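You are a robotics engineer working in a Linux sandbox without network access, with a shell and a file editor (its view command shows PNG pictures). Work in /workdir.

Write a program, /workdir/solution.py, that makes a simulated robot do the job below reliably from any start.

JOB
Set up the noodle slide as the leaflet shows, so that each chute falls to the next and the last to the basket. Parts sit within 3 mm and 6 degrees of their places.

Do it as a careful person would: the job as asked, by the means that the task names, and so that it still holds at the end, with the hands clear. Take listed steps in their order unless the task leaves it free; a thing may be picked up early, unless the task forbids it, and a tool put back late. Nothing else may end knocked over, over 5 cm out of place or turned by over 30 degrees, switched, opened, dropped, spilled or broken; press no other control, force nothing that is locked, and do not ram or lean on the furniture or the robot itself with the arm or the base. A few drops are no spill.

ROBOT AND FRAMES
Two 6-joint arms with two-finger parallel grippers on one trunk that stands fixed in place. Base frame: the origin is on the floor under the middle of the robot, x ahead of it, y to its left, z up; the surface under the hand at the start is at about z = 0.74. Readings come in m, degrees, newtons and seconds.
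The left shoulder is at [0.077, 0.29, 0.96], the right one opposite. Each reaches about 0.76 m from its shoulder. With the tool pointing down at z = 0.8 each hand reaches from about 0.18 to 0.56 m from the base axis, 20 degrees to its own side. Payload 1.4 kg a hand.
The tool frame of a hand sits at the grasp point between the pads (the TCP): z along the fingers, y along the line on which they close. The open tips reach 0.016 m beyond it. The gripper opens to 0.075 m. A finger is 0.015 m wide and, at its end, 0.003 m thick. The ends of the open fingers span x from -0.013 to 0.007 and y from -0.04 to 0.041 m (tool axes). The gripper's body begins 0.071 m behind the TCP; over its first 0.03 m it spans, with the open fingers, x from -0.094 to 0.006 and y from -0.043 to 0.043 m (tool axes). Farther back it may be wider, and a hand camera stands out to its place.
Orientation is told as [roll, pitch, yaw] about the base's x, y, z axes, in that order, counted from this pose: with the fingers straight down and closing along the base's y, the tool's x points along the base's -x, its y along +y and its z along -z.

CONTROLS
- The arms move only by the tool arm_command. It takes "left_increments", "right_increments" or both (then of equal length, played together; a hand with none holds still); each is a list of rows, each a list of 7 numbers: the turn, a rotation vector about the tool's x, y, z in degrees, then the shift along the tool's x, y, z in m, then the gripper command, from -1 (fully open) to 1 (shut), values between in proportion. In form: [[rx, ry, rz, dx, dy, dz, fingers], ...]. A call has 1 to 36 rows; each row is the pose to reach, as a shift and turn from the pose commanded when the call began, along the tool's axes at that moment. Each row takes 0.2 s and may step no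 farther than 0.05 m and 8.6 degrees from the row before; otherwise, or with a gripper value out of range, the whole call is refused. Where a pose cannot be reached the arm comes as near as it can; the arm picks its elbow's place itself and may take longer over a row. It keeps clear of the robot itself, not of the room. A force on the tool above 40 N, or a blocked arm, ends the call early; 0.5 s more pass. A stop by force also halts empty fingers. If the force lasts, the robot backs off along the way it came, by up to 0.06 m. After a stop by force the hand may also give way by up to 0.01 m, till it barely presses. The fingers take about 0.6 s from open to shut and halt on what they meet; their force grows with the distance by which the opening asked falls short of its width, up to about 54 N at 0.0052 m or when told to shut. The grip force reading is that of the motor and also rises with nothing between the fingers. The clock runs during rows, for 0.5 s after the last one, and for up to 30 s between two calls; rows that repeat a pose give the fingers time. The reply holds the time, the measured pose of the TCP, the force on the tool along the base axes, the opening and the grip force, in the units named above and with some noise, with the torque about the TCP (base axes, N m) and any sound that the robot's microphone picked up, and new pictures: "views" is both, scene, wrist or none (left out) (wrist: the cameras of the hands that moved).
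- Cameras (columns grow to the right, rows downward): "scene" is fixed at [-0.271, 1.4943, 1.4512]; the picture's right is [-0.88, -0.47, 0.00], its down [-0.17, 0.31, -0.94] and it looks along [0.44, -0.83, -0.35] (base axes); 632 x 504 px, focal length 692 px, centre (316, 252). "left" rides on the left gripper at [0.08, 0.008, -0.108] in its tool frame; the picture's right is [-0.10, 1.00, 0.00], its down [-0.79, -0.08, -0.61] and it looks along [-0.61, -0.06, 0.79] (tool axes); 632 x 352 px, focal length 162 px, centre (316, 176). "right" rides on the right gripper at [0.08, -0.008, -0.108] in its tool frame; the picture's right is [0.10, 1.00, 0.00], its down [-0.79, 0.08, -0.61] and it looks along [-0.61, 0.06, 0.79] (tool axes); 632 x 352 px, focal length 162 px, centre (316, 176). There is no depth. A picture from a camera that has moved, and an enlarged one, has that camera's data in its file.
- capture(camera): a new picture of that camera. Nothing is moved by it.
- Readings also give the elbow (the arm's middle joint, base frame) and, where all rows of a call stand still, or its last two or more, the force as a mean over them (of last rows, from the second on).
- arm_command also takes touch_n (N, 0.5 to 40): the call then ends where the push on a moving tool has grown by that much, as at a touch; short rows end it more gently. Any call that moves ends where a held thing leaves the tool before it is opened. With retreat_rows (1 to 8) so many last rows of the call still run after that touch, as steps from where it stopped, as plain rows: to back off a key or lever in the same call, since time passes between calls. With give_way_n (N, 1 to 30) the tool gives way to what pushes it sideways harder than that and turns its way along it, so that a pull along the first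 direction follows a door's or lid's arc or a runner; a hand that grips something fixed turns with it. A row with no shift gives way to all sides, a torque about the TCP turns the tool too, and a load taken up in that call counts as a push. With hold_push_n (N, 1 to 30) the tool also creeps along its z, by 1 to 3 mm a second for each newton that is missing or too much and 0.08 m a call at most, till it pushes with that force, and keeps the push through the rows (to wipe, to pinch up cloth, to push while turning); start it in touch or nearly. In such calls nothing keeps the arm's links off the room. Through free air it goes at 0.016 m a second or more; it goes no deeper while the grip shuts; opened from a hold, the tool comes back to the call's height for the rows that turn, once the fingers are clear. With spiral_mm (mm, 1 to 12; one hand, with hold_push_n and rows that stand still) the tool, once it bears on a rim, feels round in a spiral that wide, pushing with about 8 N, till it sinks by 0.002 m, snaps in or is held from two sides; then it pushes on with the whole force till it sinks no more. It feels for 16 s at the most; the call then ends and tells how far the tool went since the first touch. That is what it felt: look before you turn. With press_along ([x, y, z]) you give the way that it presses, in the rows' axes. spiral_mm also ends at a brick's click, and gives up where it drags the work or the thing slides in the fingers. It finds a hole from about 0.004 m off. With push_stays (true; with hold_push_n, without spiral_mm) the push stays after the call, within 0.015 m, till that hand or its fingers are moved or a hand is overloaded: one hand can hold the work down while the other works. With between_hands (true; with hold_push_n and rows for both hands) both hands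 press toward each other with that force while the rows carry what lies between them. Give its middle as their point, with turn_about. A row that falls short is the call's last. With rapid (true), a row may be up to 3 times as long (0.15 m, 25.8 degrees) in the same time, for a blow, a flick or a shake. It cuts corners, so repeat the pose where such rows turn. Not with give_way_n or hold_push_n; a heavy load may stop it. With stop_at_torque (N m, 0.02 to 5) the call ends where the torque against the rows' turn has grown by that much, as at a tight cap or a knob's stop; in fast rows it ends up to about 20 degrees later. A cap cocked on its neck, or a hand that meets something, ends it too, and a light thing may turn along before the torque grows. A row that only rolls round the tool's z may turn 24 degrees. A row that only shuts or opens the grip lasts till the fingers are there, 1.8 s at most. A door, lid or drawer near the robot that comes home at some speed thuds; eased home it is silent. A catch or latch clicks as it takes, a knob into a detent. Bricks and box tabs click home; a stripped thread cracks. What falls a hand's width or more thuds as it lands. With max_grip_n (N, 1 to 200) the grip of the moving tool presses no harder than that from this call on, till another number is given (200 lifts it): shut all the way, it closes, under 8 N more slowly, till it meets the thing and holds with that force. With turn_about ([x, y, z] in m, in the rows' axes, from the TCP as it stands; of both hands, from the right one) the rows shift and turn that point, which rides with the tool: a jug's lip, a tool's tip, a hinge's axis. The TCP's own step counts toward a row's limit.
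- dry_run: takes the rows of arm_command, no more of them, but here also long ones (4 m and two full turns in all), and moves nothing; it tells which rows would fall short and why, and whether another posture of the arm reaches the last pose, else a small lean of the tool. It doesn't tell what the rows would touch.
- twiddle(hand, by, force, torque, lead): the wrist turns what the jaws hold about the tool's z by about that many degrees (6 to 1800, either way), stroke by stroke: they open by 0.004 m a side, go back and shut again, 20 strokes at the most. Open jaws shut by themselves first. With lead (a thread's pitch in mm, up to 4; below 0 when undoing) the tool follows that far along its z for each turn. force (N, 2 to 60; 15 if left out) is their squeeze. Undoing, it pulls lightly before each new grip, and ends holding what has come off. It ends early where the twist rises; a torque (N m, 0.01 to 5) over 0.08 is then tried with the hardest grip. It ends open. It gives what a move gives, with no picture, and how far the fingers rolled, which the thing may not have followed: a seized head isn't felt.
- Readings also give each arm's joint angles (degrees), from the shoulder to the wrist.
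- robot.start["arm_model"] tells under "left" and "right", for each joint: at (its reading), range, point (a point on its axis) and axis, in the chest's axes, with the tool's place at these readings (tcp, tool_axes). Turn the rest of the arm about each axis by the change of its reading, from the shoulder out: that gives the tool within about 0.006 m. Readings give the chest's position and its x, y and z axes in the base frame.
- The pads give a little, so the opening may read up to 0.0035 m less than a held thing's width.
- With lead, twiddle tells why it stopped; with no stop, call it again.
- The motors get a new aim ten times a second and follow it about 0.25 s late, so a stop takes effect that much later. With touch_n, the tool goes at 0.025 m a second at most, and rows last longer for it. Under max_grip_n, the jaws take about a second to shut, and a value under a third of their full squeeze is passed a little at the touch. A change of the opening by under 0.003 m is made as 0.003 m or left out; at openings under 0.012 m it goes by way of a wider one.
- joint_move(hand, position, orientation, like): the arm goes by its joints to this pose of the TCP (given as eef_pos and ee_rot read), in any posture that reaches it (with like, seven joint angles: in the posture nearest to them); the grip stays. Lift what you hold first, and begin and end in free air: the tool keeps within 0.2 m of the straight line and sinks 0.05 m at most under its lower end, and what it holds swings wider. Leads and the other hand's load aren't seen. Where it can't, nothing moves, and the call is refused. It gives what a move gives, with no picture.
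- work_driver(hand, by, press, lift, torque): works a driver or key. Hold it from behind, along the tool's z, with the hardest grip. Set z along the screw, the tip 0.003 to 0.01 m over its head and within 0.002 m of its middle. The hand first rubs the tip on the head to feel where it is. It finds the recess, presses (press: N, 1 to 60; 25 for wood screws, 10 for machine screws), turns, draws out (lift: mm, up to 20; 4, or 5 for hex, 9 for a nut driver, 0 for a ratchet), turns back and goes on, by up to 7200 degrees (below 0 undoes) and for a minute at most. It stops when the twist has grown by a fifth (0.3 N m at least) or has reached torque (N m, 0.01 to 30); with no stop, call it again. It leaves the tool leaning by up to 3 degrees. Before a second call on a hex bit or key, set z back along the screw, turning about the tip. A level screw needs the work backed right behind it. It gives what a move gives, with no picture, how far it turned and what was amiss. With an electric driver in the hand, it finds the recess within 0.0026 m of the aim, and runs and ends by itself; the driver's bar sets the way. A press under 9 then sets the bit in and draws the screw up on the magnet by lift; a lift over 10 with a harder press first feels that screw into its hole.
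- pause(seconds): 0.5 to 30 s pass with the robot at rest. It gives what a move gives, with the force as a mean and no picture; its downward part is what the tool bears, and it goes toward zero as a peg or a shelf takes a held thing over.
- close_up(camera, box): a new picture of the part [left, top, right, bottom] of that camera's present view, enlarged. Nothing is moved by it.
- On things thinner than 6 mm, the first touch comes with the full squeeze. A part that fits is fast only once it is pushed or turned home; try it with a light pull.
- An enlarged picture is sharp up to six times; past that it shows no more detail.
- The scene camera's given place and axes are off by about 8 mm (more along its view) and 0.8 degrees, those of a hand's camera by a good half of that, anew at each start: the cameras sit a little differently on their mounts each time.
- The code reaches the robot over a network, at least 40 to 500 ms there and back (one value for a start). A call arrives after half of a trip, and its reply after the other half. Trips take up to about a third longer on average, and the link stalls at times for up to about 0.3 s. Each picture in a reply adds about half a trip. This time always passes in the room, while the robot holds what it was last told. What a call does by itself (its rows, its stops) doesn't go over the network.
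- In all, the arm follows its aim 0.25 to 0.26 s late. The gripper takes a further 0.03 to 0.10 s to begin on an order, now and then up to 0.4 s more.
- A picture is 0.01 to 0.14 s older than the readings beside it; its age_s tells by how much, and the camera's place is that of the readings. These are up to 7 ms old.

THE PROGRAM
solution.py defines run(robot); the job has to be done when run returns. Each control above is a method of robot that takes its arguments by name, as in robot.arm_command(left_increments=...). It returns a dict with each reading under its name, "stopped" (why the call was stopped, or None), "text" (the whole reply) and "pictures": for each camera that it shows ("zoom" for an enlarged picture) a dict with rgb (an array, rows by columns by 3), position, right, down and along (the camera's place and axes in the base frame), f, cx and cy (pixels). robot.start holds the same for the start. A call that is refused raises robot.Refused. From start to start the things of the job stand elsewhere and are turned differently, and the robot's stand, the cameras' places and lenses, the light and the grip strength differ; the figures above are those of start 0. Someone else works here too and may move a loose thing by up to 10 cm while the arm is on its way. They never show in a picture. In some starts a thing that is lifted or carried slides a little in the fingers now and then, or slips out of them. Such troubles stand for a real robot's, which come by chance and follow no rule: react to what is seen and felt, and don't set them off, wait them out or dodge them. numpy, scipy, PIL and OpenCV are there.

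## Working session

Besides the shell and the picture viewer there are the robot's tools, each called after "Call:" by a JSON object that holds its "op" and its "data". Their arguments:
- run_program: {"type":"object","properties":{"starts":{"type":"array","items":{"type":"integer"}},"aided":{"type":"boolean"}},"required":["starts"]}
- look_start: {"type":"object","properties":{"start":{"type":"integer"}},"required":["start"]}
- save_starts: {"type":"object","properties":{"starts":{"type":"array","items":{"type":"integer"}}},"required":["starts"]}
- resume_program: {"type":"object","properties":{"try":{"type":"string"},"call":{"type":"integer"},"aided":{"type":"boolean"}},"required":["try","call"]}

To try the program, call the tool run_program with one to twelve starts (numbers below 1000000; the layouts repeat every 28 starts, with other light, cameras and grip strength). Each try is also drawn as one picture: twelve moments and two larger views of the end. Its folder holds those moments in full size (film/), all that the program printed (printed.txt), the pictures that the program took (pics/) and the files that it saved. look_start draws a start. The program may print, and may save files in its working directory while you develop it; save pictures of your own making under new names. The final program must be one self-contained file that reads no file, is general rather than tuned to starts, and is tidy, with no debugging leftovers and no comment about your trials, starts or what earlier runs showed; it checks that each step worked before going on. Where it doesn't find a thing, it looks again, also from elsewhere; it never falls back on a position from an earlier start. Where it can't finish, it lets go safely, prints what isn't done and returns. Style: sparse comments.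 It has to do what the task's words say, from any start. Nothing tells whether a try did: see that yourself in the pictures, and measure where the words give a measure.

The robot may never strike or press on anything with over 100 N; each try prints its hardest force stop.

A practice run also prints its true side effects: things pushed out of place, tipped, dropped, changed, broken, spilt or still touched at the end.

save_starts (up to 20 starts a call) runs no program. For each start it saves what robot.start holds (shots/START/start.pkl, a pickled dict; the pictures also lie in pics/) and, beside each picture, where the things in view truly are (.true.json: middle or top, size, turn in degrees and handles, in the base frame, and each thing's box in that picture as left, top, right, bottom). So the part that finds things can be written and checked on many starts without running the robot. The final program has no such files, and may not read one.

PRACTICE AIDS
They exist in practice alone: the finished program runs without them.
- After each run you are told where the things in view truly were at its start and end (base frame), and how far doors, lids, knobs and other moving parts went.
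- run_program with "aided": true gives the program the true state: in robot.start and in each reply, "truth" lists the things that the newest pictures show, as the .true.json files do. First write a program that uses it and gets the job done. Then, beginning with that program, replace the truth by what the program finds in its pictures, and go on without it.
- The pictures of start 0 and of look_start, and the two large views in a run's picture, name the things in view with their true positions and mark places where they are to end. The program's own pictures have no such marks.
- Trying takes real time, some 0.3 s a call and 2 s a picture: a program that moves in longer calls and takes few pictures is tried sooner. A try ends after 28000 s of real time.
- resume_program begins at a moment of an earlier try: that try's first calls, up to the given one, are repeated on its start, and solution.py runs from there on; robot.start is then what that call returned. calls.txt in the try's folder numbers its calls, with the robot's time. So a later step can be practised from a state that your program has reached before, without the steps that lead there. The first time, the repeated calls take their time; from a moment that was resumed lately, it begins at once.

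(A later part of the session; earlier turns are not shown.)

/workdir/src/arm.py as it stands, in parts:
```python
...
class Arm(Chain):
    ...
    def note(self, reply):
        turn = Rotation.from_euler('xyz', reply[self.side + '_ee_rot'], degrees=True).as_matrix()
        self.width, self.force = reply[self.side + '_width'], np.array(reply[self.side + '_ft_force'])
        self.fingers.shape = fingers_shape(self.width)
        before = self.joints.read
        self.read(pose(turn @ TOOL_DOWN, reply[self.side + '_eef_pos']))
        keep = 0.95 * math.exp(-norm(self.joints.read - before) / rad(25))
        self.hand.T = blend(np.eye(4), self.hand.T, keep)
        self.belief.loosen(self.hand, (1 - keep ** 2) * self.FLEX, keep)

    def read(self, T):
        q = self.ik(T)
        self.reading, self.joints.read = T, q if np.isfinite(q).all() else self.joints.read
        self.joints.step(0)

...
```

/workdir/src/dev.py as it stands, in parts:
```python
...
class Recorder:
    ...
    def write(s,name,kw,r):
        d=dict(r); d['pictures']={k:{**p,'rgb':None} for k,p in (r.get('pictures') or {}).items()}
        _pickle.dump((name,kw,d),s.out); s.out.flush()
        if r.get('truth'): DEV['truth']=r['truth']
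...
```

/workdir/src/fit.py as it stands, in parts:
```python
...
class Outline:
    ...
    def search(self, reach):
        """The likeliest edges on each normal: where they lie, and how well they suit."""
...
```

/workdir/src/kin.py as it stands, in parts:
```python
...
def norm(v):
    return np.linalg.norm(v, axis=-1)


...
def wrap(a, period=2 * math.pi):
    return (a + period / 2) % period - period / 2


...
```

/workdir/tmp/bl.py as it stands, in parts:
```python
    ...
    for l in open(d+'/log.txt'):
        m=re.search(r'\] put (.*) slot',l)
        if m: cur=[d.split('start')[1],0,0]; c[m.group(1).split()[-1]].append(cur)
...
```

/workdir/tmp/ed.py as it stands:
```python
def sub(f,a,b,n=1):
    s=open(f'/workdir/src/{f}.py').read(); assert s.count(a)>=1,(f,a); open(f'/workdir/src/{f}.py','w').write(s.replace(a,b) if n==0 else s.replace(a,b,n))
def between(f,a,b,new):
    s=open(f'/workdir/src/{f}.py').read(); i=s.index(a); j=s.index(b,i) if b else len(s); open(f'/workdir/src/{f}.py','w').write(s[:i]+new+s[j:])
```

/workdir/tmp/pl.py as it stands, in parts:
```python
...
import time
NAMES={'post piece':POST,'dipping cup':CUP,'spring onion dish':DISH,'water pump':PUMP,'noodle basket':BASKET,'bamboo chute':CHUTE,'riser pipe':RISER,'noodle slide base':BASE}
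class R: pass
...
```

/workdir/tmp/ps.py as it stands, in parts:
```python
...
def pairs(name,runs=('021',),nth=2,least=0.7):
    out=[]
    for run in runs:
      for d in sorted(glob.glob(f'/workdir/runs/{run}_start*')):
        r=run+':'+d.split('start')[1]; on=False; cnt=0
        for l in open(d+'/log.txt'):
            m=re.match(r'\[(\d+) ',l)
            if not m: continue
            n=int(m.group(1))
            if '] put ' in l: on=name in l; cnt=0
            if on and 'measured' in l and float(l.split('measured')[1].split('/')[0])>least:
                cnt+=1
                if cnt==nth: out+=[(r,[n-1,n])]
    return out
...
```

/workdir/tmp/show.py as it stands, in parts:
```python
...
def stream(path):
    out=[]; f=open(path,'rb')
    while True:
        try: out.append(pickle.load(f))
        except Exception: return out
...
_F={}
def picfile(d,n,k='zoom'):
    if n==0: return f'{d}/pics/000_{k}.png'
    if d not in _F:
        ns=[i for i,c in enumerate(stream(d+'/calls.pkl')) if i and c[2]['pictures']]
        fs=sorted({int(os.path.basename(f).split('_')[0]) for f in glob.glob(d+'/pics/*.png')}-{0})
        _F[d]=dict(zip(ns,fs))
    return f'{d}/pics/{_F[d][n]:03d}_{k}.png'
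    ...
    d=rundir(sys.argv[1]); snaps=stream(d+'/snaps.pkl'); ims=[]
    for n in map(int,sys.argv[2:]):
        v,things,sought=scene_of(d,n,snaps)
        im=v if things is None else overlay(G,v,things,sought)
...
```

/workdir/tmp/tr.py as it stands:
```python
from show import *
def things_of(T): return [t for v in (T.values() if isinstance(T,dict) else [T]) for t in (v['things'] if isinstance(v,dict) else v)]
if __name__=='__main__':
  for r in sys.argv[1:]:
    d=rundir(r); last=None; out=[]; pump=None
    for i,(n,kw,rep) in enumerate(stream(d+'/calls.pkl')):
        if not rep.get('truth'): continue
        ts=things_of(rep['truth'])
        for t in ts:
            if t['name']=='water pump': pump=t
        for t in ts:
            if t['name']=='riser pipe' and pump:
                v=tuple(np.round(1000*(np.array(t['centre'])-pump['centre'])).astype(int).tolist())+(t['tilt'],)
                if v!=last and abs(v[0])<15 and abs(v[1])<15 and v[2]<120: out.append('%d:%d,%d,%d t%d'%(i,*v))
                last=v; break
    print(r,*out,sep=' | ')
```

```bash
cd /workdir/tmp; python show.py 024:12 688 689 693 694 772 773; cd ..;  N=20 W=140 ./lg 024:12 685 716 'in hand|rehe'
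```

```text
690 in hand [0.59 0.74 0.73] 3 0.94 SLID [-2.2 -0.4 -0.5 0. -3.3 0.3]
691 rehearse 22.0 [-0.7 -3. 20.5 -0.6 0.3 -0.1] False [-0.5 -0.4 1.5]
692 rehearse 16.5 [-0.1 -0.7 15.1 -0.1 0.1 -0.] False [-3.5 -0.4 0.9]
694 in hand [0.76 0.72 0.72] 3 0.9 SLID [0.2 0.1 0.1 0.1 -1. -0.3]
695 rehearse 16.5 [-0.3 1.3 17. 0.3 -0.4 0.1] False [-0.9 -0.4 1.3]
696 rehearse 16.5 [-0.1 1.5 16.5 0.3 -0.3 0.1] False [-1. 0.3 1.3]
697 rehearse 16.5 [0.4 0.9 17.6 0.4 -0.2 0.1] False [0.4 0.8 2.4]
698 rehearse 16.5 [-0.2 0.5 17.7 0.3 0.1 0.1] True [-0.3 -0.6 1.9]
701 rehearse 16.5 [0.3 0.8 17.4 0.3 0. 0.1] False [0.1 -0.6 2.1]
702 rehearse 16.5 [-0.5 1.1 16.3 0.3 0. 0.1] False [1. 0.1 1.2]
703 rehearse 16.5 [-0.8 0.5 16.3 0.3 0.3 0.1] False [-2.2 1. 0.3]
704 rehearse 16.5 [-1.3 0.7 16.8 0.3 0.2 0.2] False [-0.5 -0.4 1.8]
705 rehearse 16.5 [-0.9 1. 16.8 0.2 -0.1 0.] False [0. -0.4 1.]
706 rehearse 16.5 [0.5 -0.3 15.8 0.1 0.1 -0.2] True [-1.9 -0.6 1.7]
711 in hand [0.72 0.67 0.68] 3 0.89 [0.2 -0.1 0.1 0.2 0.1 -0.1]
713 rehearse 16.5 [-0.5 0.2 16.1 -0. 0.1 0.1] True [0. 0.2 0.8]
715 in hand [0.76 0.7 0.71] 3 0.91 SLID [0.3 0. -0. 0.1 -1.2 -0.1]
716 rehearse 16.5 [0.3 -1. 17.6 -0.2 -0.8 -0.1] False [-0.2 0. 1.4]
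```

View /workdir/tmp/a.png

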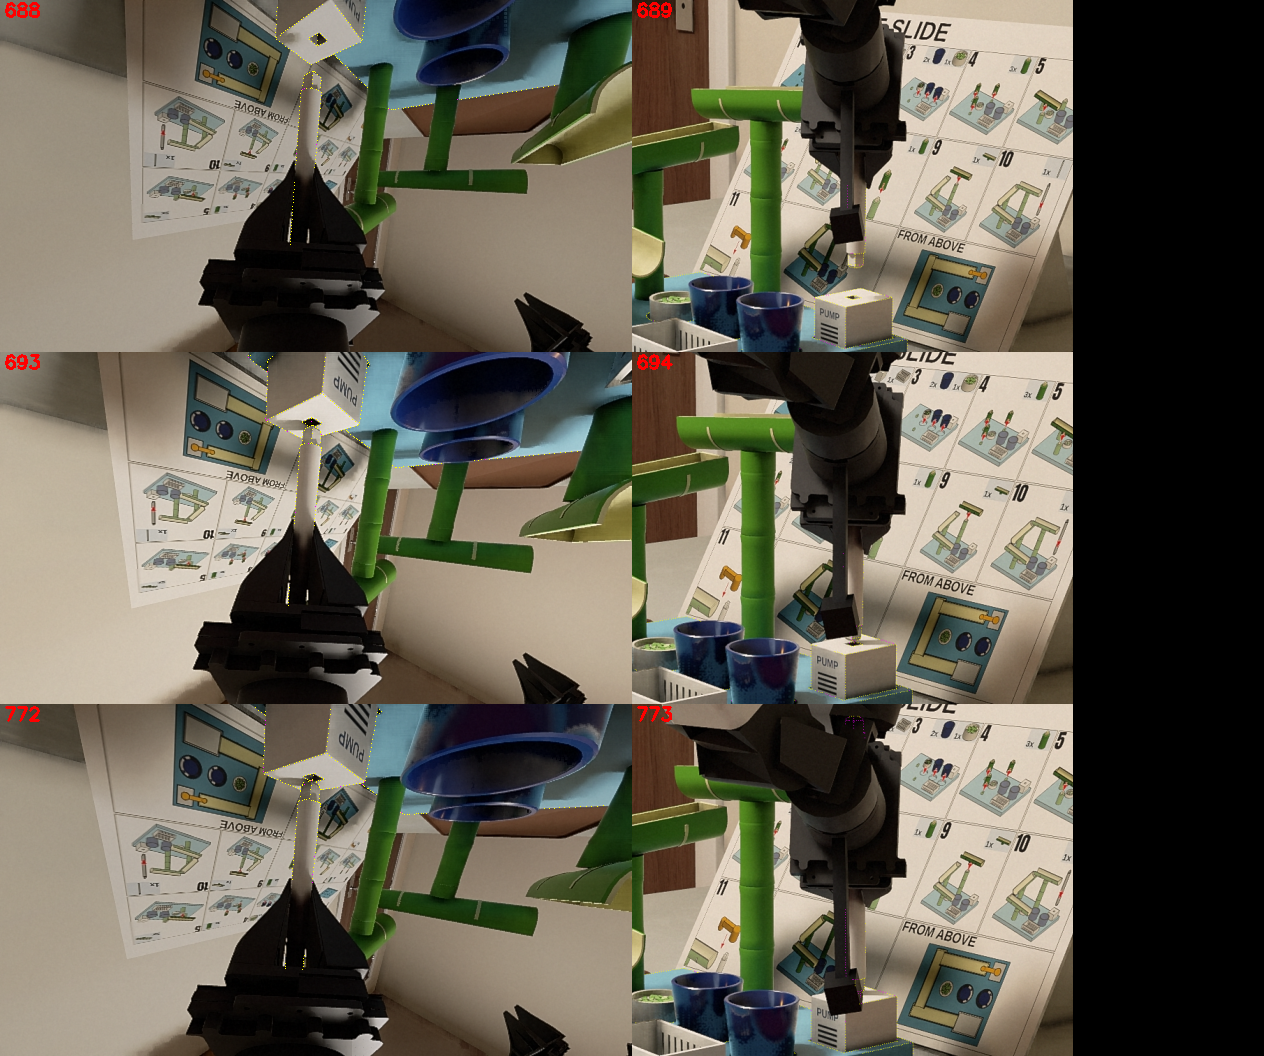

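```bash
cd /workdir; N=42 W=140 ./lg 024:6 440 620 'BLOCK|measured|pressed|seated|put|PICK|gripped|close|SLID'; N=30 W=140 ./lg 024:6 520 545 
```

```text
442 measured 0.90/212 0.93/246 0.97/377 [0.2 0.2 0.2 0.2 0.3 1.1] ERR(-1 -0 1 y0 t1/1)
446 measured 0.89/157 0.98/104 0.98/253 [0.2 0.2 0.2 0.2 0.3 1.] ERR(-0 -0 0 y0 t0/0)
460 measured 0.85/171 0.97/30 0.98/231 [0.3 0.2 0.2 0.2 0.3 1.6] ERR(-0 0 1 y1 t0/0)
460 pressed [-0.2 -0.3 0.4 0. -0.4 0.] 0.43
464 seated? post [0.4 -0.5 0.5 -0.1 0.1 -0.1] 0.97 242 ERR(-0 0 1 y1 t0/0)
467 PICK 10 post right 0.04 (378 -400 747 y1 t1) lean 29.47 26.0 False
469 close 0.97 190 [0.4 -0.6 -1.2 -0.2 -0.1 -0.1] (379 -401 746 y0 t1) ERR(-4 -2 1 y0 t0/0)
473 gripped 0.68 [-0.3 -0.9 -0.9 -0.3 -0.1 -0.5] [0.3 0.2 0.2 0.2 0.4 0.9]
474 put post slot 0.13
478 measured 0.88/241 0.92/299 0.99/362 [0.2 0.2 0.1 0.2 0.3 1.1] ERR(-1 1 1 y0 t1/0)
482 measured 0.81/196 0.92/239 1.00/280 [0.2 0.1 0.1 0.2 0.3 0.9] ERR(-1 1 1 y-0 t0/0)
493 measured 0.80/213 0.98/170 1.00/312 [0.2 0.1 0.2 0.2 0.3 1.5] ERR(-0 1 0 y0 t0/0)
493 pressed [0.3 0.1 0.1 -0.2 -0.3 -0.5] 0.12
497 seated? post [0.3 -0.2 0.2 -0.2 -0.1 -1.6] 0.88 277 ERR(-1 0 0 y0 t0/0)
500 PICK 11 middle chute left 0.25 (636 293 736 y-159 t2) lean 32.66 40.0 False
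502 close 0.88 247 [1.2 0.2 0.5 0.1 0. 0.1] (635 293 737 y-159 t2) ERR(-5 1 -3 y0 t2/2)
506 gripped 0.97 [-0.6 0.5 -0.8 0.6 -0.1 0.2] [0.3 0.4 0.3 0.6 0.3 0.2]
507 put middle chute slot 0.17
511 measured 0.88/828 0.97/118 0.94/66 0.97/237 [0.3 0.4 0.2 0.2 0.1 1.2] ERR(-1 -0 0 y1 t0/1)
515 measured 0.88/688 0.90/122 0.97/35 0.99/140 [0.3 0.4 0.2 0.2 0.1 0.9] ERR(-1 0 1 y1 t0/0)
531 measured 0.89/702 0.62/122 0.80/44 0.80/153 [0.4 0.4 0.2 0.2 0.1 1.3] ERR(-3 2 0 y0 t1/1)
531 pressed [3.6 0.3 12.5 -0.9 -2.1 -4.5] 12.69
531 BLOCKED [-0.4 -0.46] [-0. 0.]
537 measured 0.88/700 0.91/126 0.97/37 0.97/156 [0.4 0.4 0.2 0.2 0.1 1.3] ERR(-1 0 0 y-0 t0/0)
551 measured 0.88/697 0.30/118 0.93/42 0.96/162 [0.4 0.4 0.2 0.2 0.2 1.8] ERR(-3 1 0 y0 t1/1)
551 measured 0.88/704 0.56/117 0.76/42 0.80/158 [0.4 0.4 0.2 0.2 0.2 1.3] ERR(-3 1 0 y0 t2/1)
551 pressed [2.5 0.5 12.3 -1.2 -2. -4.9] 12.47
551 BLOCKED [0.13 0.56] [-0. 0.]
556 measured 0.88/695 0.89/124 0.97/37 0.98/157 [0.4 0.4 0.2 0.2 0.1 1.4] ERR(-1 0 0 y-0 t0/0)
566 measured 0.88/692 0.69/120 0.86/44 0.86/154 [0.4 0.4 0.2 0.2 0.1 1.2] ERR(-3 1 0 y0 t2/1)
566 pressed [3.6 1.3 12.3 -0.5 -2.2 -1.1] 12.47
566 BLOCKED [0.96 -0.03] [-0. 0.]
571 measured 0.88/693 0.88/113 0.92/36 0.97/152 [0.4 0.4 0.2 0.2 0.1 1.2] ERR(-1 0 1 y0 t0/0)
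585 measured 0.89/710 0.83/119 0.97/36 0.97/152 [0.4 0.4 0.2 0.2 0.1 1.2] ERR(-2 1 0 y-0 t1/1)
585 pressed [1.3 0.2 12.4 -0.8 -1.6 -1.5] 12.53
585 BLOCKED [-2.28 0.13] [-0. 0.]
589 measured 0.88/694 0.88/122 0.88/32 0.98/156 [0.4 0.4 0.2 0.2 0.1 1.2] ERR(-1 -0 0 y0 t1/1)
601 measured 0.89/704 0.88/113 0.97/37 0.95/163 [0.4 0.4 0.2 0.2 0.1 1.3] ERR(-2 1 0 y0 t1/1)
601 pressed [1.9 -0.8 12.5 -0.7 -1.9 -1.8] 12.66
601 BLOCKED [0.22 -1.61] [-0. 0.]
607 measured 0.88/703 0.88/129 0.97/36 0.95/155 [0.4 0.4 0.2 0.2 0.1 1.2] ERR(-1 0 0 y1 t0/0)
617 measured 0.87/690 0.43/104 0.85/41 0.84/152 [0.4 0.4 0.2 0.2 0.2 1.5] ERR(-3 2 0 y0 t2/1)
520 rehearse 16.5 [1.1 -1. 19.2 -0.2 -0.3 -0.1] False [-0.6 0.3 1.5]
521 rehearse 16.5 [-0.8 0.7 14.7 0. -0. -0.] False [3.4 -2.6 0.1]
522 rehearse 16.5 [-1. 1.7 13.6 0.1 0.1 0.] False [4.3 -2.7 0.7]
523 rehearse 16.5 [0.7 -0.1 18.5 -0.1 -0.1 0.] True [0.3 -0.5 1.3]
524 creep 13.5 [0.9 -0.3 16.8 -0.1 -0.1 0.] [-1.7 1.9 -0.1]
525 creep 10.5 [1.2 -0.5 13.4 -0.2 -0.2 0.1] [-0.8 0.6 0.5]
526 rehearse 16.5 [-0.3 -0.8 16.9 0. 0. 0.] True [2.3 -2.5 0.]
527 creep 13.5 [-0.4 -0.5 13.7 0. 0. 0.] [2.3 -1.9 1.4]
528 step 10.5 [-0.5 -0.7 11.4 -0.1 0. -0.] [1.5 -0.8 0.5]
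529 step 7.5 [4.3 -2.1 11.3 -0.5 -1. 0.1] [-0.2 -0.1 4.2]
531 in hand [0.78 0.73 0.73] 3 0.96 [-0. 0. 0. 0. 0. 0.1]
531 measured 0.89/702 0.62/122 0.80/44 0.80/153 [0.4 0.4 0.2 0.2 0.1 1.3] ERR(-3 2 0 y0 t1/1)
531 pressed [3.6 0.3 12.5 -0.9 -2.1 -4.5] 12.69
531 BLOCKED [-0.4 -0.46] [-0. 0.]
533 rehearse 16.5 [-0.4 -2.5 16.3 -0.4 0.5 -0.] False [3.4 -3.2 0.3]
534 rehearse 16.5 [-1. -0.5 13.7 -0.2 0.3 0.1] False [5.7 -3.9 1.1]
535 rehearse 16.5 [-0.5 0.1 16.3 -0.2 0.3 0.2] True [-1.5 1. -1.8]
537 in hand [0.8 0.75 0.75] 3 0.95 [0.1 -0. 0.1 -0.1 0.2 0.1]
537 measured 0.88/700 0.91/126 0.97/37 0.97/156 [0.4 0.4 0.2 0.2 0.1 1.3] ERR(-1 0 0 y-0 t0/0)
538 rehearse 16.5 [-0.9 2.6 15.3 0.2 -0.3 -1.] False [4.5 -3.9 0.]
539 rehearse 16.5 [0. 1. 20.1 0.1 -0.4 -1.] False [0.9 -0.6 0.8]
540 rehearse 16.5 [-0.3 0.9 17.6 0.1 0. -0.7] False [-0.8 1.2 -0.5]
541 rehearse 16.5 [0.9 -0.4 19. -0.1 -0.1 -0.5] False [-1.5 1.7 0.3]
542 rehearse 16.5 [0.5 -0.1 16.2 -0.1 -0.1 -0.3] True [2.7 -0.6 0.9]
543 creep 13.5 [0.7 -0.2 14.1 -0.2 -0.1 -0.3] [0.9 -0.5 1.2]
544 creep 10.5 [1.8 -0.8 11.6 -0.2 -0.5 -0.2] [0.6 -1.5 2.7]
545 rehearse 16.5 [-1.2 0.5 14.7 0.1 0.1 -0.2] False [2.7 -2.3 0.]
```

```bash
cd /workdir/tmp; python show.py 024:6 514 515 530 531; cd ..; N=40 W=140 ./lg 024:6 620 1140 'BLOCK|seated|put|PICK|SLID|SETB' | tail -32
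```

```text
640 seated? middle chute [0.3 0.1 0.1 -0.2 0.3 0.6] 0.87 788 ERR(-1 1 1 y0 t0/0)
644 PICK 12 post right 0.15 (528 -400 745 y27 t1) lean 38.23 26.0 False
652 put post slot 0.21
676 seated? post [0.3 -0.4 0.3 0.3 0.1 1.1] 0.95 263 ERR(-0 0 1 y1 t0/0)
678 PICK 13 highest chute left 2.3 (377 210 751 y91 t12) lean 49.44 41.0 False
686 put highest chute slot 6.51
695 in hand [0.72 0.67 0.67] 3 0.87 SLID [0.9 -0.2 0.7 0.2 0.9 0.1]
707 in hand [0.73 0.68 0.69] 3 0.86 SLID [1. -0.2 0.8 0.3 1. 0.1]
707 BLOCKED [-0.48 0.08] [0. -0.]
725 BLOCKED [1.13 0.69] [0. -0.]
736 BLOCKED [0.76 -1.61] [0. 0.]
753 BLOCKED [-1.37 -0.71] [-0. -0.]
764 BLOCKED [-0.53 1.48] [0. -0.]
782 BLOCKED [2.1 -0.31] [0. -0.]
782 SETBACK the place is out of reach
783 put highest chute (374 209 746 y92 t12) 0.52
795 PICK 13 highest chute left 3.02 (376 207 750 y92 t13) lean 41.1 41.0 False
803 put highest chute (371 209 746 y92 t12) 0.8
816 PICK 13 highest chute right 3.07 (372 207 749 y92 t13) lean 51.93 41.0 False
824 put highest chute slot 3.73
828 in hand [0.51 0.63 0.63] 3 0.81 SLID [0.8 -0.2 -0.9 -2. -0.1 1.8]
884 BLOCKED [1.96 -0.51] [0. 0.]
941 BLOCKED [1.26 1.56] [0. -0.]
992 BLOCKED [4.34 2.08] [0. 0.]
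1038 BLOCKED [1.6 1.38] [0. 0.]
1059 BLOCKED [0.16 -0.05] [0. 0.]
1112 BLOCKED [1.57 0.08] [0. -0.]
1113 SETBACK the chute does not go in
1114 put highest chute (451 -300 745 y0 t0) 0.08
1125 PICK 13 highest chute right 4.92 (443 -303 744 y179 t1) lean 20.09 41.0 False
1133 put highest chute slot 4.94
```

View /workdir/tmp/a.png

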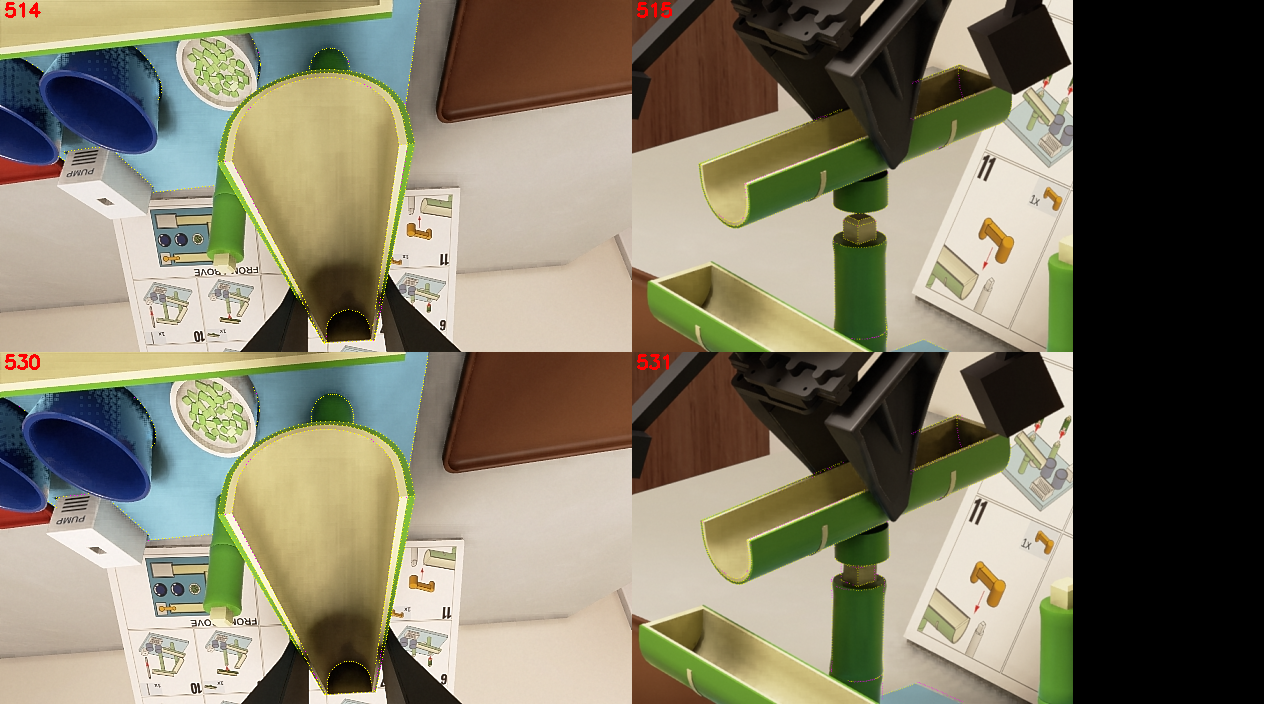

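```bash
cd /workdir/tmp; cat > en.py <<'E'
# en.py KIND RUN.. : true offset (part - support) vs estimate at the last row before each press
from tr import *
import re
NM={'post':'post piece','cup':'dipping cup','dish':'spring onion dish','pump':'water pump','basket':'noodle basket','chute':'bamboo chute','riser':'riser pipe'}
kind=sys.argv[1]
for run in sys.argv[2:]:
  for d in sorted(glob.glob('/workdir/runs/'+(run.replace(':','_start') if ':' in run else run+'_start*'))):
    calls=stream(d+'/calls.pkl'); cur=None; last=None; out=[]; rows=[]
    for l in open(d+'/log.txt'):
        n=int(l[1:].split()[0]) if l[0]=='[' else 0
        m=re.search(r'\] put (.*) slot',l)
        if m: cur=m.group(1); out.append(cur.split()[0][:3]+':') if cur.split()[-1]==kind else 0
        elif '] put ' in l: cur=None
        if not cur or cur.split()[-1]!=kind: continue
        m=re.search(r'(rehearse|creep|step) \S+ \[(.*?)\]',l)
        if m:
            v=np.array(m.group(2).split(),float)
            if m.group(1)!='step': rows=[]
            rows.append((n,v))
        if 'pressed' in l or ('BLOCKED' in l or 'stock' in l) and rows:
            if not rows: continue
            ok='BLOCKED' not in l and ('stock' in l or float(re.search(r'\[(.*?)\]',l.split('pressed')[1]).group(1).split()[2])<8)
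            n,v=[r for r in rows if r[1][2]>11.35][-1] if any(r[1][2]>11.35 for r in rows) else rows[0]
            n,v=rows[0]
            ts=things_of(calls[n][2]['truth']); H=[np.array(calls[n][2][s+'_eef_pos']) for s in('left','right')]
            p=min([t for t in ts if t['name']==NM[kind]],key=lambda t:min(norm(h-t['centre']) for h in H)); c=np.array(p['centre'])
            S=[t for t in ts if t['name']==('water pump' if kind=='riser' else 'post piece') and t is not p and norm((c-t['centre'])[:2])<0.02]
            if S:
                s=max(S,key=lambda t:t['centre'][2]); o=np.round(1000*(c-s['centre'])).astype(int)
                out.append('%s(%d,%d t%d/%d y%d|%.1f,%.1f)'%('OK' if ok else 'x',o[0],o[1],p['tilt'],s['tilt'],wrap(p['yaw']-s['yaw'],90),v[0],v[1]))
            rows=[]
    print(d.split('/')[-1],*out)
E
python en.py chute 024 021 | cut -c1-900
```

```text
024_start10 low: OK(0,0 t0/0 y-1|-0.2,0.1) mid: x(0,-2 t0/0 y0|-0.1,0.0) OK(2,-1 t0/0 y1|-0.3,-0.9) hig: OK(0,-2 t0/0 y0|-0.4,-0.1)
024_start11 low: OK(0,-1 t0/0 y0|0.1,-0.0) mid: OK(0,-1 t1/0 y0|0.0,0.3) hig: OK(1,0 t0/0 y0|-0.3,-0.0)
024_start12 low: OK(1,0 t0/0 y1|0.2,-0.4) mid: OK(1,-2 t0/0 y-1|0.0,-0.3) hig: x(-1,-3 t0/0 y-1|0.3,0.1) x(-2,-3 t0/0 y-1|-0.4,0.2) x(-1,-4 t0/0 y-2|0.2,0.2) x(2,2 t0/0 y-1|-0.4,-0.0) x(-4,-4 t1/1 y-1|0.2,0.1) OK(2,-1 t0/0 y-1|-0.6,-0.1)
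024_start2 low: OK(1,-1 t1/0 y0|-0.5,0.7) mid: OK(0,-2 t0/0 y-1|-0.0,-0.2) hig: OK(-1,0 t0/0 y1|-0.3,0.3)
024_start3 low: OK(1,-1 t0/0 y0|-0.2,-0.6) mid: OK(1,0 t0/0 y-1|-0.6,0.4) hig: OK(0,-1 t1/0 y0|-0.1,-0.5)
024_start6 low: OK(1,-1 t0/0 y0|0.0,-0.4) mid: x(3,1 t0/0 y0|-0.4,-0.5) x(3,2 t0/0 y1|-0.4,0.1) x(4,2 t0/0 y3|-0.5,0.5) x(0,2 t0/0 y2|-0.8,-0.4) x(2,-2 t0/0 y0|0.2,0.4) x(3,3 t0/0 y0|-0.0,-0.3) mid: OK(2,1 t0/0 y-1|-0.3,0.1) hig: x(0,-3 t10/0 y0|-0.5,0.1) x(2,-3 t9/0 y1|0.1,0.7) x(-1,-5 t10/1 y0|0.8,-0.1) x(1,-1 t10/0 y1|0.1,-0.7) x(0,0 t10/0 y0|-0.0,-0.0) x(3,-2 t9/0 y1|0.1,-0.3) hig: x(2,-3 t10/1 y1|2.0,-0.5) x(1,-3 t10/1 y0|1.8,1.6) x(1,-2 t10/2 y0|4.8,2.1) x(0,-2 t10/1 y0|2.1,1.4) x(0,-1 t10/0 y0|0.7,0.5) x(-1,-2 t10/1 y0|2.6,0.6) hig: OK(1,-2 t1/0 y0|-0.5,-0.4)
024_start8 low: OK(1,0 t0/0 y0|0.8,-0.0) mid: OK(0,1 t1/0 y0|-0.4,0.3) hig: OK(-1,-1 t1/0 y0|-0.2,-0.8)
024_start9 low: OK(1,-1 t0/0 y0|0.3,0.7) mid: OK(1,-1 t1/0 y1|-0.1,0.3) hig: OK(1,0 t0/0 y0|-0.6,0.6)
021_start0 low: OK(0,-1 t0/0 y0|-0.7,0.1) mid: x(0,-3 t0/0 y0|-0.3,-0.7) x(1,2 t0/1 y0|0.6,0.4) OK(-1,1 t0/0 y0|-0.4,0.6) hig: OK(0,-2 t1/0 y0|0.3,0.2)
021_start1 low: OK(1,0 t0/0 y0|0.1,0.6) mid: OK(0,1 t0/0 y0|0.1,0.5) hig: OK(0,-1 t0/0 y1|-0.4,-0.4)
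021_start10 low: x(0,-1 t0/0 y0|-0.1,0.1) OK(0,0 t0/0 y0|-0.5,-0.0) mid: OK(1,-1 t0/0 y0|-0.6,-0.0) hig: OK(-1,-2 t0/0 y-1|-0.9,0.0)
021_start13 low: OK(0,0 t0/0 y0|0.0,0.0) mid: OK(0,-1 t1/0 y-1|0.5,0.1) hig: OK(-1,-1 t1/0 y1|0.9,0.4)
021_start4 low: OK(0,-1 t0/0 y1|-0.5,-0.1) mid: OK(0,-2 t0/0 y0|-0.4,-0.4) hig: OK(-3,-2 t0/0 y0|-0.5,-0.5)
021_start5 low: OK(0,2 t0/0 y1|0.1,-0.1) mid: OK(2,-2 t0/0 y0|0.1,-0.5) hig: OK(1,0 t0/0 y1|0.5,0.3)
021_start6 low: OK(0,0 t0/0 y0|0.1,0.2) mid: OK(1,1 t0/0 y0|-0.5,0.4) hig: OK(-2,-2 t0/0 y0|-0.8,-0.0)
021_start7 low: OK(1,0 t1/2 y-1|0.4,-0.1) mid: OK(-1,-2 t0/0 y0|-1.0,0.2) hig: OK(-1,0 t0/0 y0|0.3,0.6)
```

```bash
cd /workdir; N=12 W=200 ./lg 024:6 0 690 'find chute|tight|near chute'; N=12 W=200 ./lg 024:6 676 690;  N=8 W=200 ./lg 024:6 783 830 'find chute|tight|inspect|close'; N=8 W=200 ./lg 024:6 1114 1130 'find chute|tight|inspect|close'; cd tmp;  python show.py 024:6 678 680 684 1125
```

```text
57 find chute 0.87(636 293 738 y-159 t3)* 0.81(380 208 745 y92 t9)* 0.76(455 205 745 y-89 t2)* 0.42(456 237 746 y-89 t3)
96 near chute 0.5 351
240 near chute 0.61 492
284 tight 0.77 0.63
356 tight 0.76 0.62
395 tight 0.71 0.69
396 near chute 0.72 448
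429 tight 0.74 0.61
466 tight 0.79 0.63
678 tight 0.56 0.52
676 snug/proud 0.79 0.79 [0.3 -0.4 0.4 0.3 0. 1.1]
676 stock post 0.97 266
676 seated? post [0.3 -0.4 0.3 0.3 0.1 1.1] 0.95 263 ERR(-0 0 1 y1 t0/0)
676 aim 13 highest chute right 2.32 (380 208 745 y92 t9) lean 51.78 41.0 False
676 go right 2 0.02 (369 186 880 y58 t153)
678 tight 0.56 0.52
678 inspect 0.8 396 [3.3 2.1 5.3 6.8 -0.4 -0.8] (378 210 751 y91 t12) ERR(-2 2 6 y179 t12/0)
678 PICK 13 highest chute left 2.3 (377 210 751 y91 t12) lean 49.44 41.0 False
678 go right 1 0.02 (350 -435 1173 y-25 t105)
679 go left 2 0.02 (375 247 825 y-62 t131)
681 wide 0.64 0.59
681 close 0.64 186 [-1.8 3. -5.6 -0.4 -0.3 0.5] (374 209 746 y92 t12) ERR(-6 1 1 y180 t12/0)
795 tight 0.75 0.56
795 inspect 0.75 396 [-0.8 -2.3 3.5 -0.7 -1. 0.5] (376 208 749 y92 t12) ERR(-5 0 3 y180 t12/0)
798 close 0.75 231 [1.1 3.7 -4.3 -0.4 0.6 -0.4] (371 209 746 y92 t12) ERR(-10 2 1 y180 t12/0)
816 tight 0.75 0.56
816 inspect 0.75 397 [-1.5 -1.2 2.8 0.3 -0.7 0.8] (373 207 748 y92 t13) ERR(-6 1 3 y-180 t13/0)
818 close 0.76 380 [0. 0.3 1.6 -0.6 0.4 -0.2] (372 206 751 y92 t12) ERR(-7 0 6 y-180 t12/0)
1125 tight 0.84 0.59
1125 inspect 0.84 219 [-7.4 -3. -0.8 0.8 -0. 179.] (443 -303 744 y179 t1) ERR(-9 1 -0 y-1 t0/0)
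1127 close 0.55 326 [0. -0.1 0.1 0. -0.2 0.1] (443 -303 744 y179 t1) ERR(-9 1 -1 y-1 t1/0)Traceback (most recent call last):
  File "/workdir/tmp/show.py", line 31, in <module>
    v,things,sought=scene_of(d,n,snaps)
                    ~~~~~~~~^^^^^^^^^^^
  File "/workdir/tmp/show.py", line 22, in scene_of
    rgb=np.array(Image.open(picfile(d,n)).convert('RGB'))
                            ~~~~~~~^^^^^
  File "/workdir/tmp/show.py", line 19, in picfile
    return f'{d}/pics/{_F[d][n]:03d}_{k}.png'
                       ~~~~~^^^
KeyError: 680
```

View /workdir/tmp/a.png

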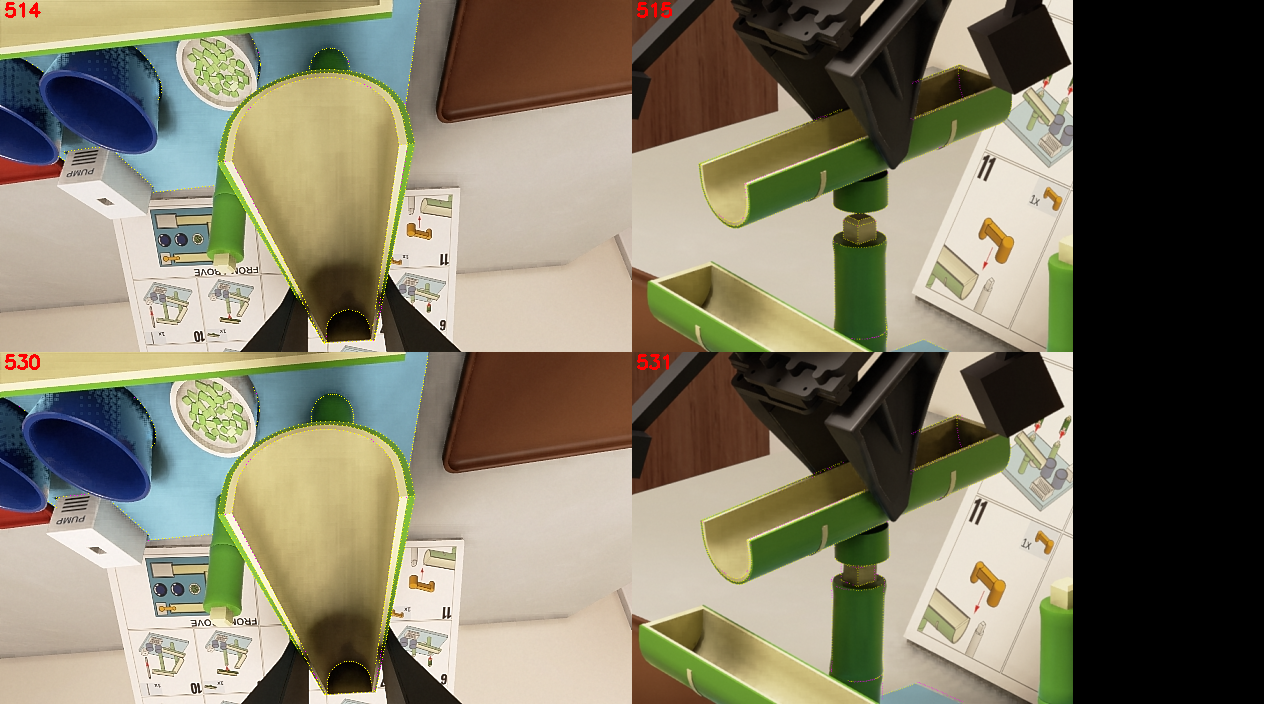

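```bash
cd /workdir/tmp;  python show.py 024:6 678 681 1125 1127 688 689
```

```text
(no output)
```

View /workdir/tmp/a.png

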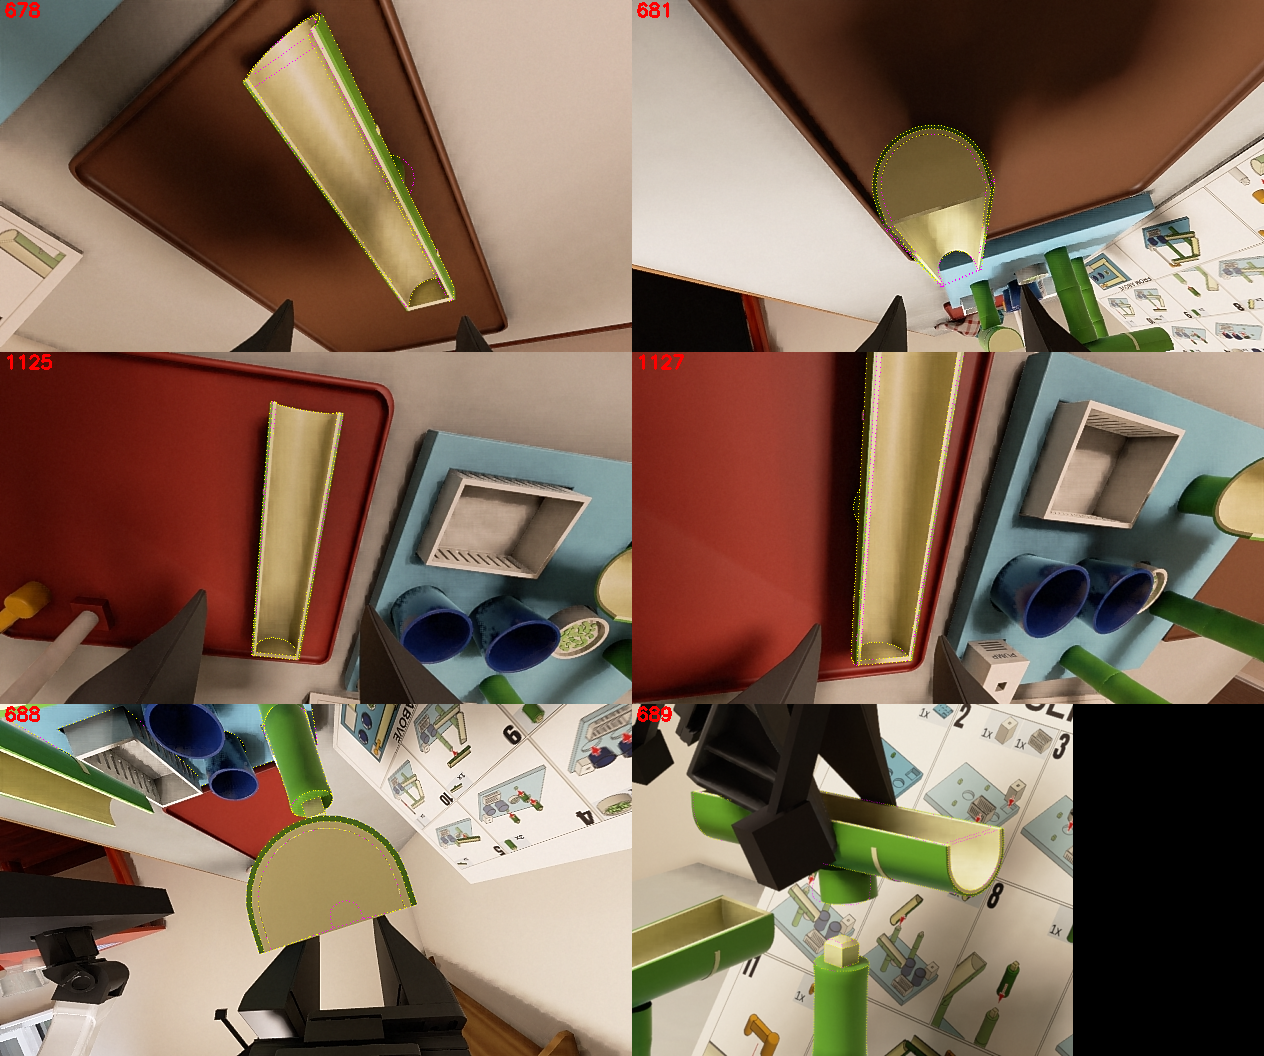

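```bash
cd /workdir; N=24 W=170 ./lg 024:10 378 430 'aim|PICK|inspect|close|width|gripped|put|in hand|find post|SETB|reach|tight'; N=14 W=170 ./lg 024:10 431 570 'PICK|SETB'; cd tmp; python show.py 024:10 384 386 390 393
```

```text
381 in hand [0.75 0.7 0.7] 3 0.95 [-0.1 -0.2 -0.4 0.2 -1.3 -0.1]
393 in hand [0. -0.05 -0.05] 27 0.0 [0. -0. 0. -0. -0. -0.]
393 SETBACK the post is not to be seen in the fingers
394 put post slot 0.67
398 in hand [0.77 0.72 0.72] 3 0.98 [0.8 -0.1 -0.8 0. -0.3 0.]
404 in hand [0.71 0.66 0.66] 3 0.96 [-0. -0.1 -0.2 0. -0.8 -0.]
426 in hand [0. -0.05 -0.05] 27 0.0 [-0. -0. 0. -0. 0. 0.]
426 SETBACK the post is not to be seen in the fingers
427 put post slot 0.66
454 SETBACK the post is not to be seen in the fingers
468 PICK 9 post right 1.9 (529 -215 747 y36 t0) lean 52.28 26.0 False
496 SETBACK the post is not to be seen in the fingers
516 SETBACK the post is not to be seen in the fingers
535 SETBACK the post is not to be seen in the fingers
548 PICK 9 post right 1.82 (527 -217 746 y36 t0) lean 59.79 26.0 FalseTraceback (most recent call last):
  File "/workdir/tmp/show.py", line 31, in <module>
    v,things,sought=scene_of(d,n,snaps)
                    ~~~~~~~~^^^^^^^^^^^
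  File "/workdir/tmp/show.py", line 22, in scene_of
    rgb=np.array(Image.open(picfile(d,n)).convert('RGB'))
                            ~~~~~~~^^^^^
  File "/workdir/tmp/show.py", line 19, in picfile
    return f'{d}/pics/{_F[d][n]:03d}_{k}.png'
                       ~~~~~^^^
KeyError: 384
```

```bash
cd /workdir/tmp; python - <<'E'
from ed import *
s=open('show.py').read()
s=s.replace("    for n in map(int,sys.argv[2:]):\n","    picfile(d,min(s[0] for s in snaps if s[0]))\n    for n in map(int,sys.argv[2:]):\n        n=max(k for k in _F[d] if k<=n)\n")
open('show.py','w').write(s)
E
python show.py 024:10 380 381 392 393; cd ..; N=14 W=170 ./lg 024:10 382 393
```

```text
382 rehearse 16.5 [-1.1 -0.5 13.4 -0.4 0.2 -0.2] False [-0.7 -1.6 0.7]
383 rehearse 16.5 [-0.1 -0.2 15.6 -0.3 0.1 -0.2] True [-4.2 -5.3 -0.1]
384 creep 13.5 [0.8 0.4 15.2 -0.1 -0.1 -0.3] [-1.6 -1.4 1.6]
385 creep 10.5 [0.8 0.5 12.3 -0.1 -0.1 -0.3] [-1.1 -1.1 0.5]
386 step 7.5 [0.4 0.5 9.3 -0.1 -0. -0.3] [-1.9 -1.8 1.3]
387 step 4.5 [0.7 0.5 7.1 -0.1 -0. -0.3] [0.4 -0.4 1.7]
388 step 1.5 [0.7 0.6 1.6 -0.2 0. -0.3] [-6.2 -6.8 0.5]
389 step -1.5 [1.3 1.2 1.3 0. -0.1 -0.3] [-0.4 0.8 3.9]
390 step -4.5 [2.3 0.4 0.7 -0.2 -0.6 -0.8] [-2.1 -0.3 5.7]
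391 step -7.5 [2.5 0.6 0.5 -0.1 -0.7 -0.8] [-4.2 -2.3 7.6]
393 in hand [0. -0.05 -0.05] 27 0.0 [0. -0. 0. -0. -0. -0.]
393 SETBACK the post is not to be seen in the fingers
```

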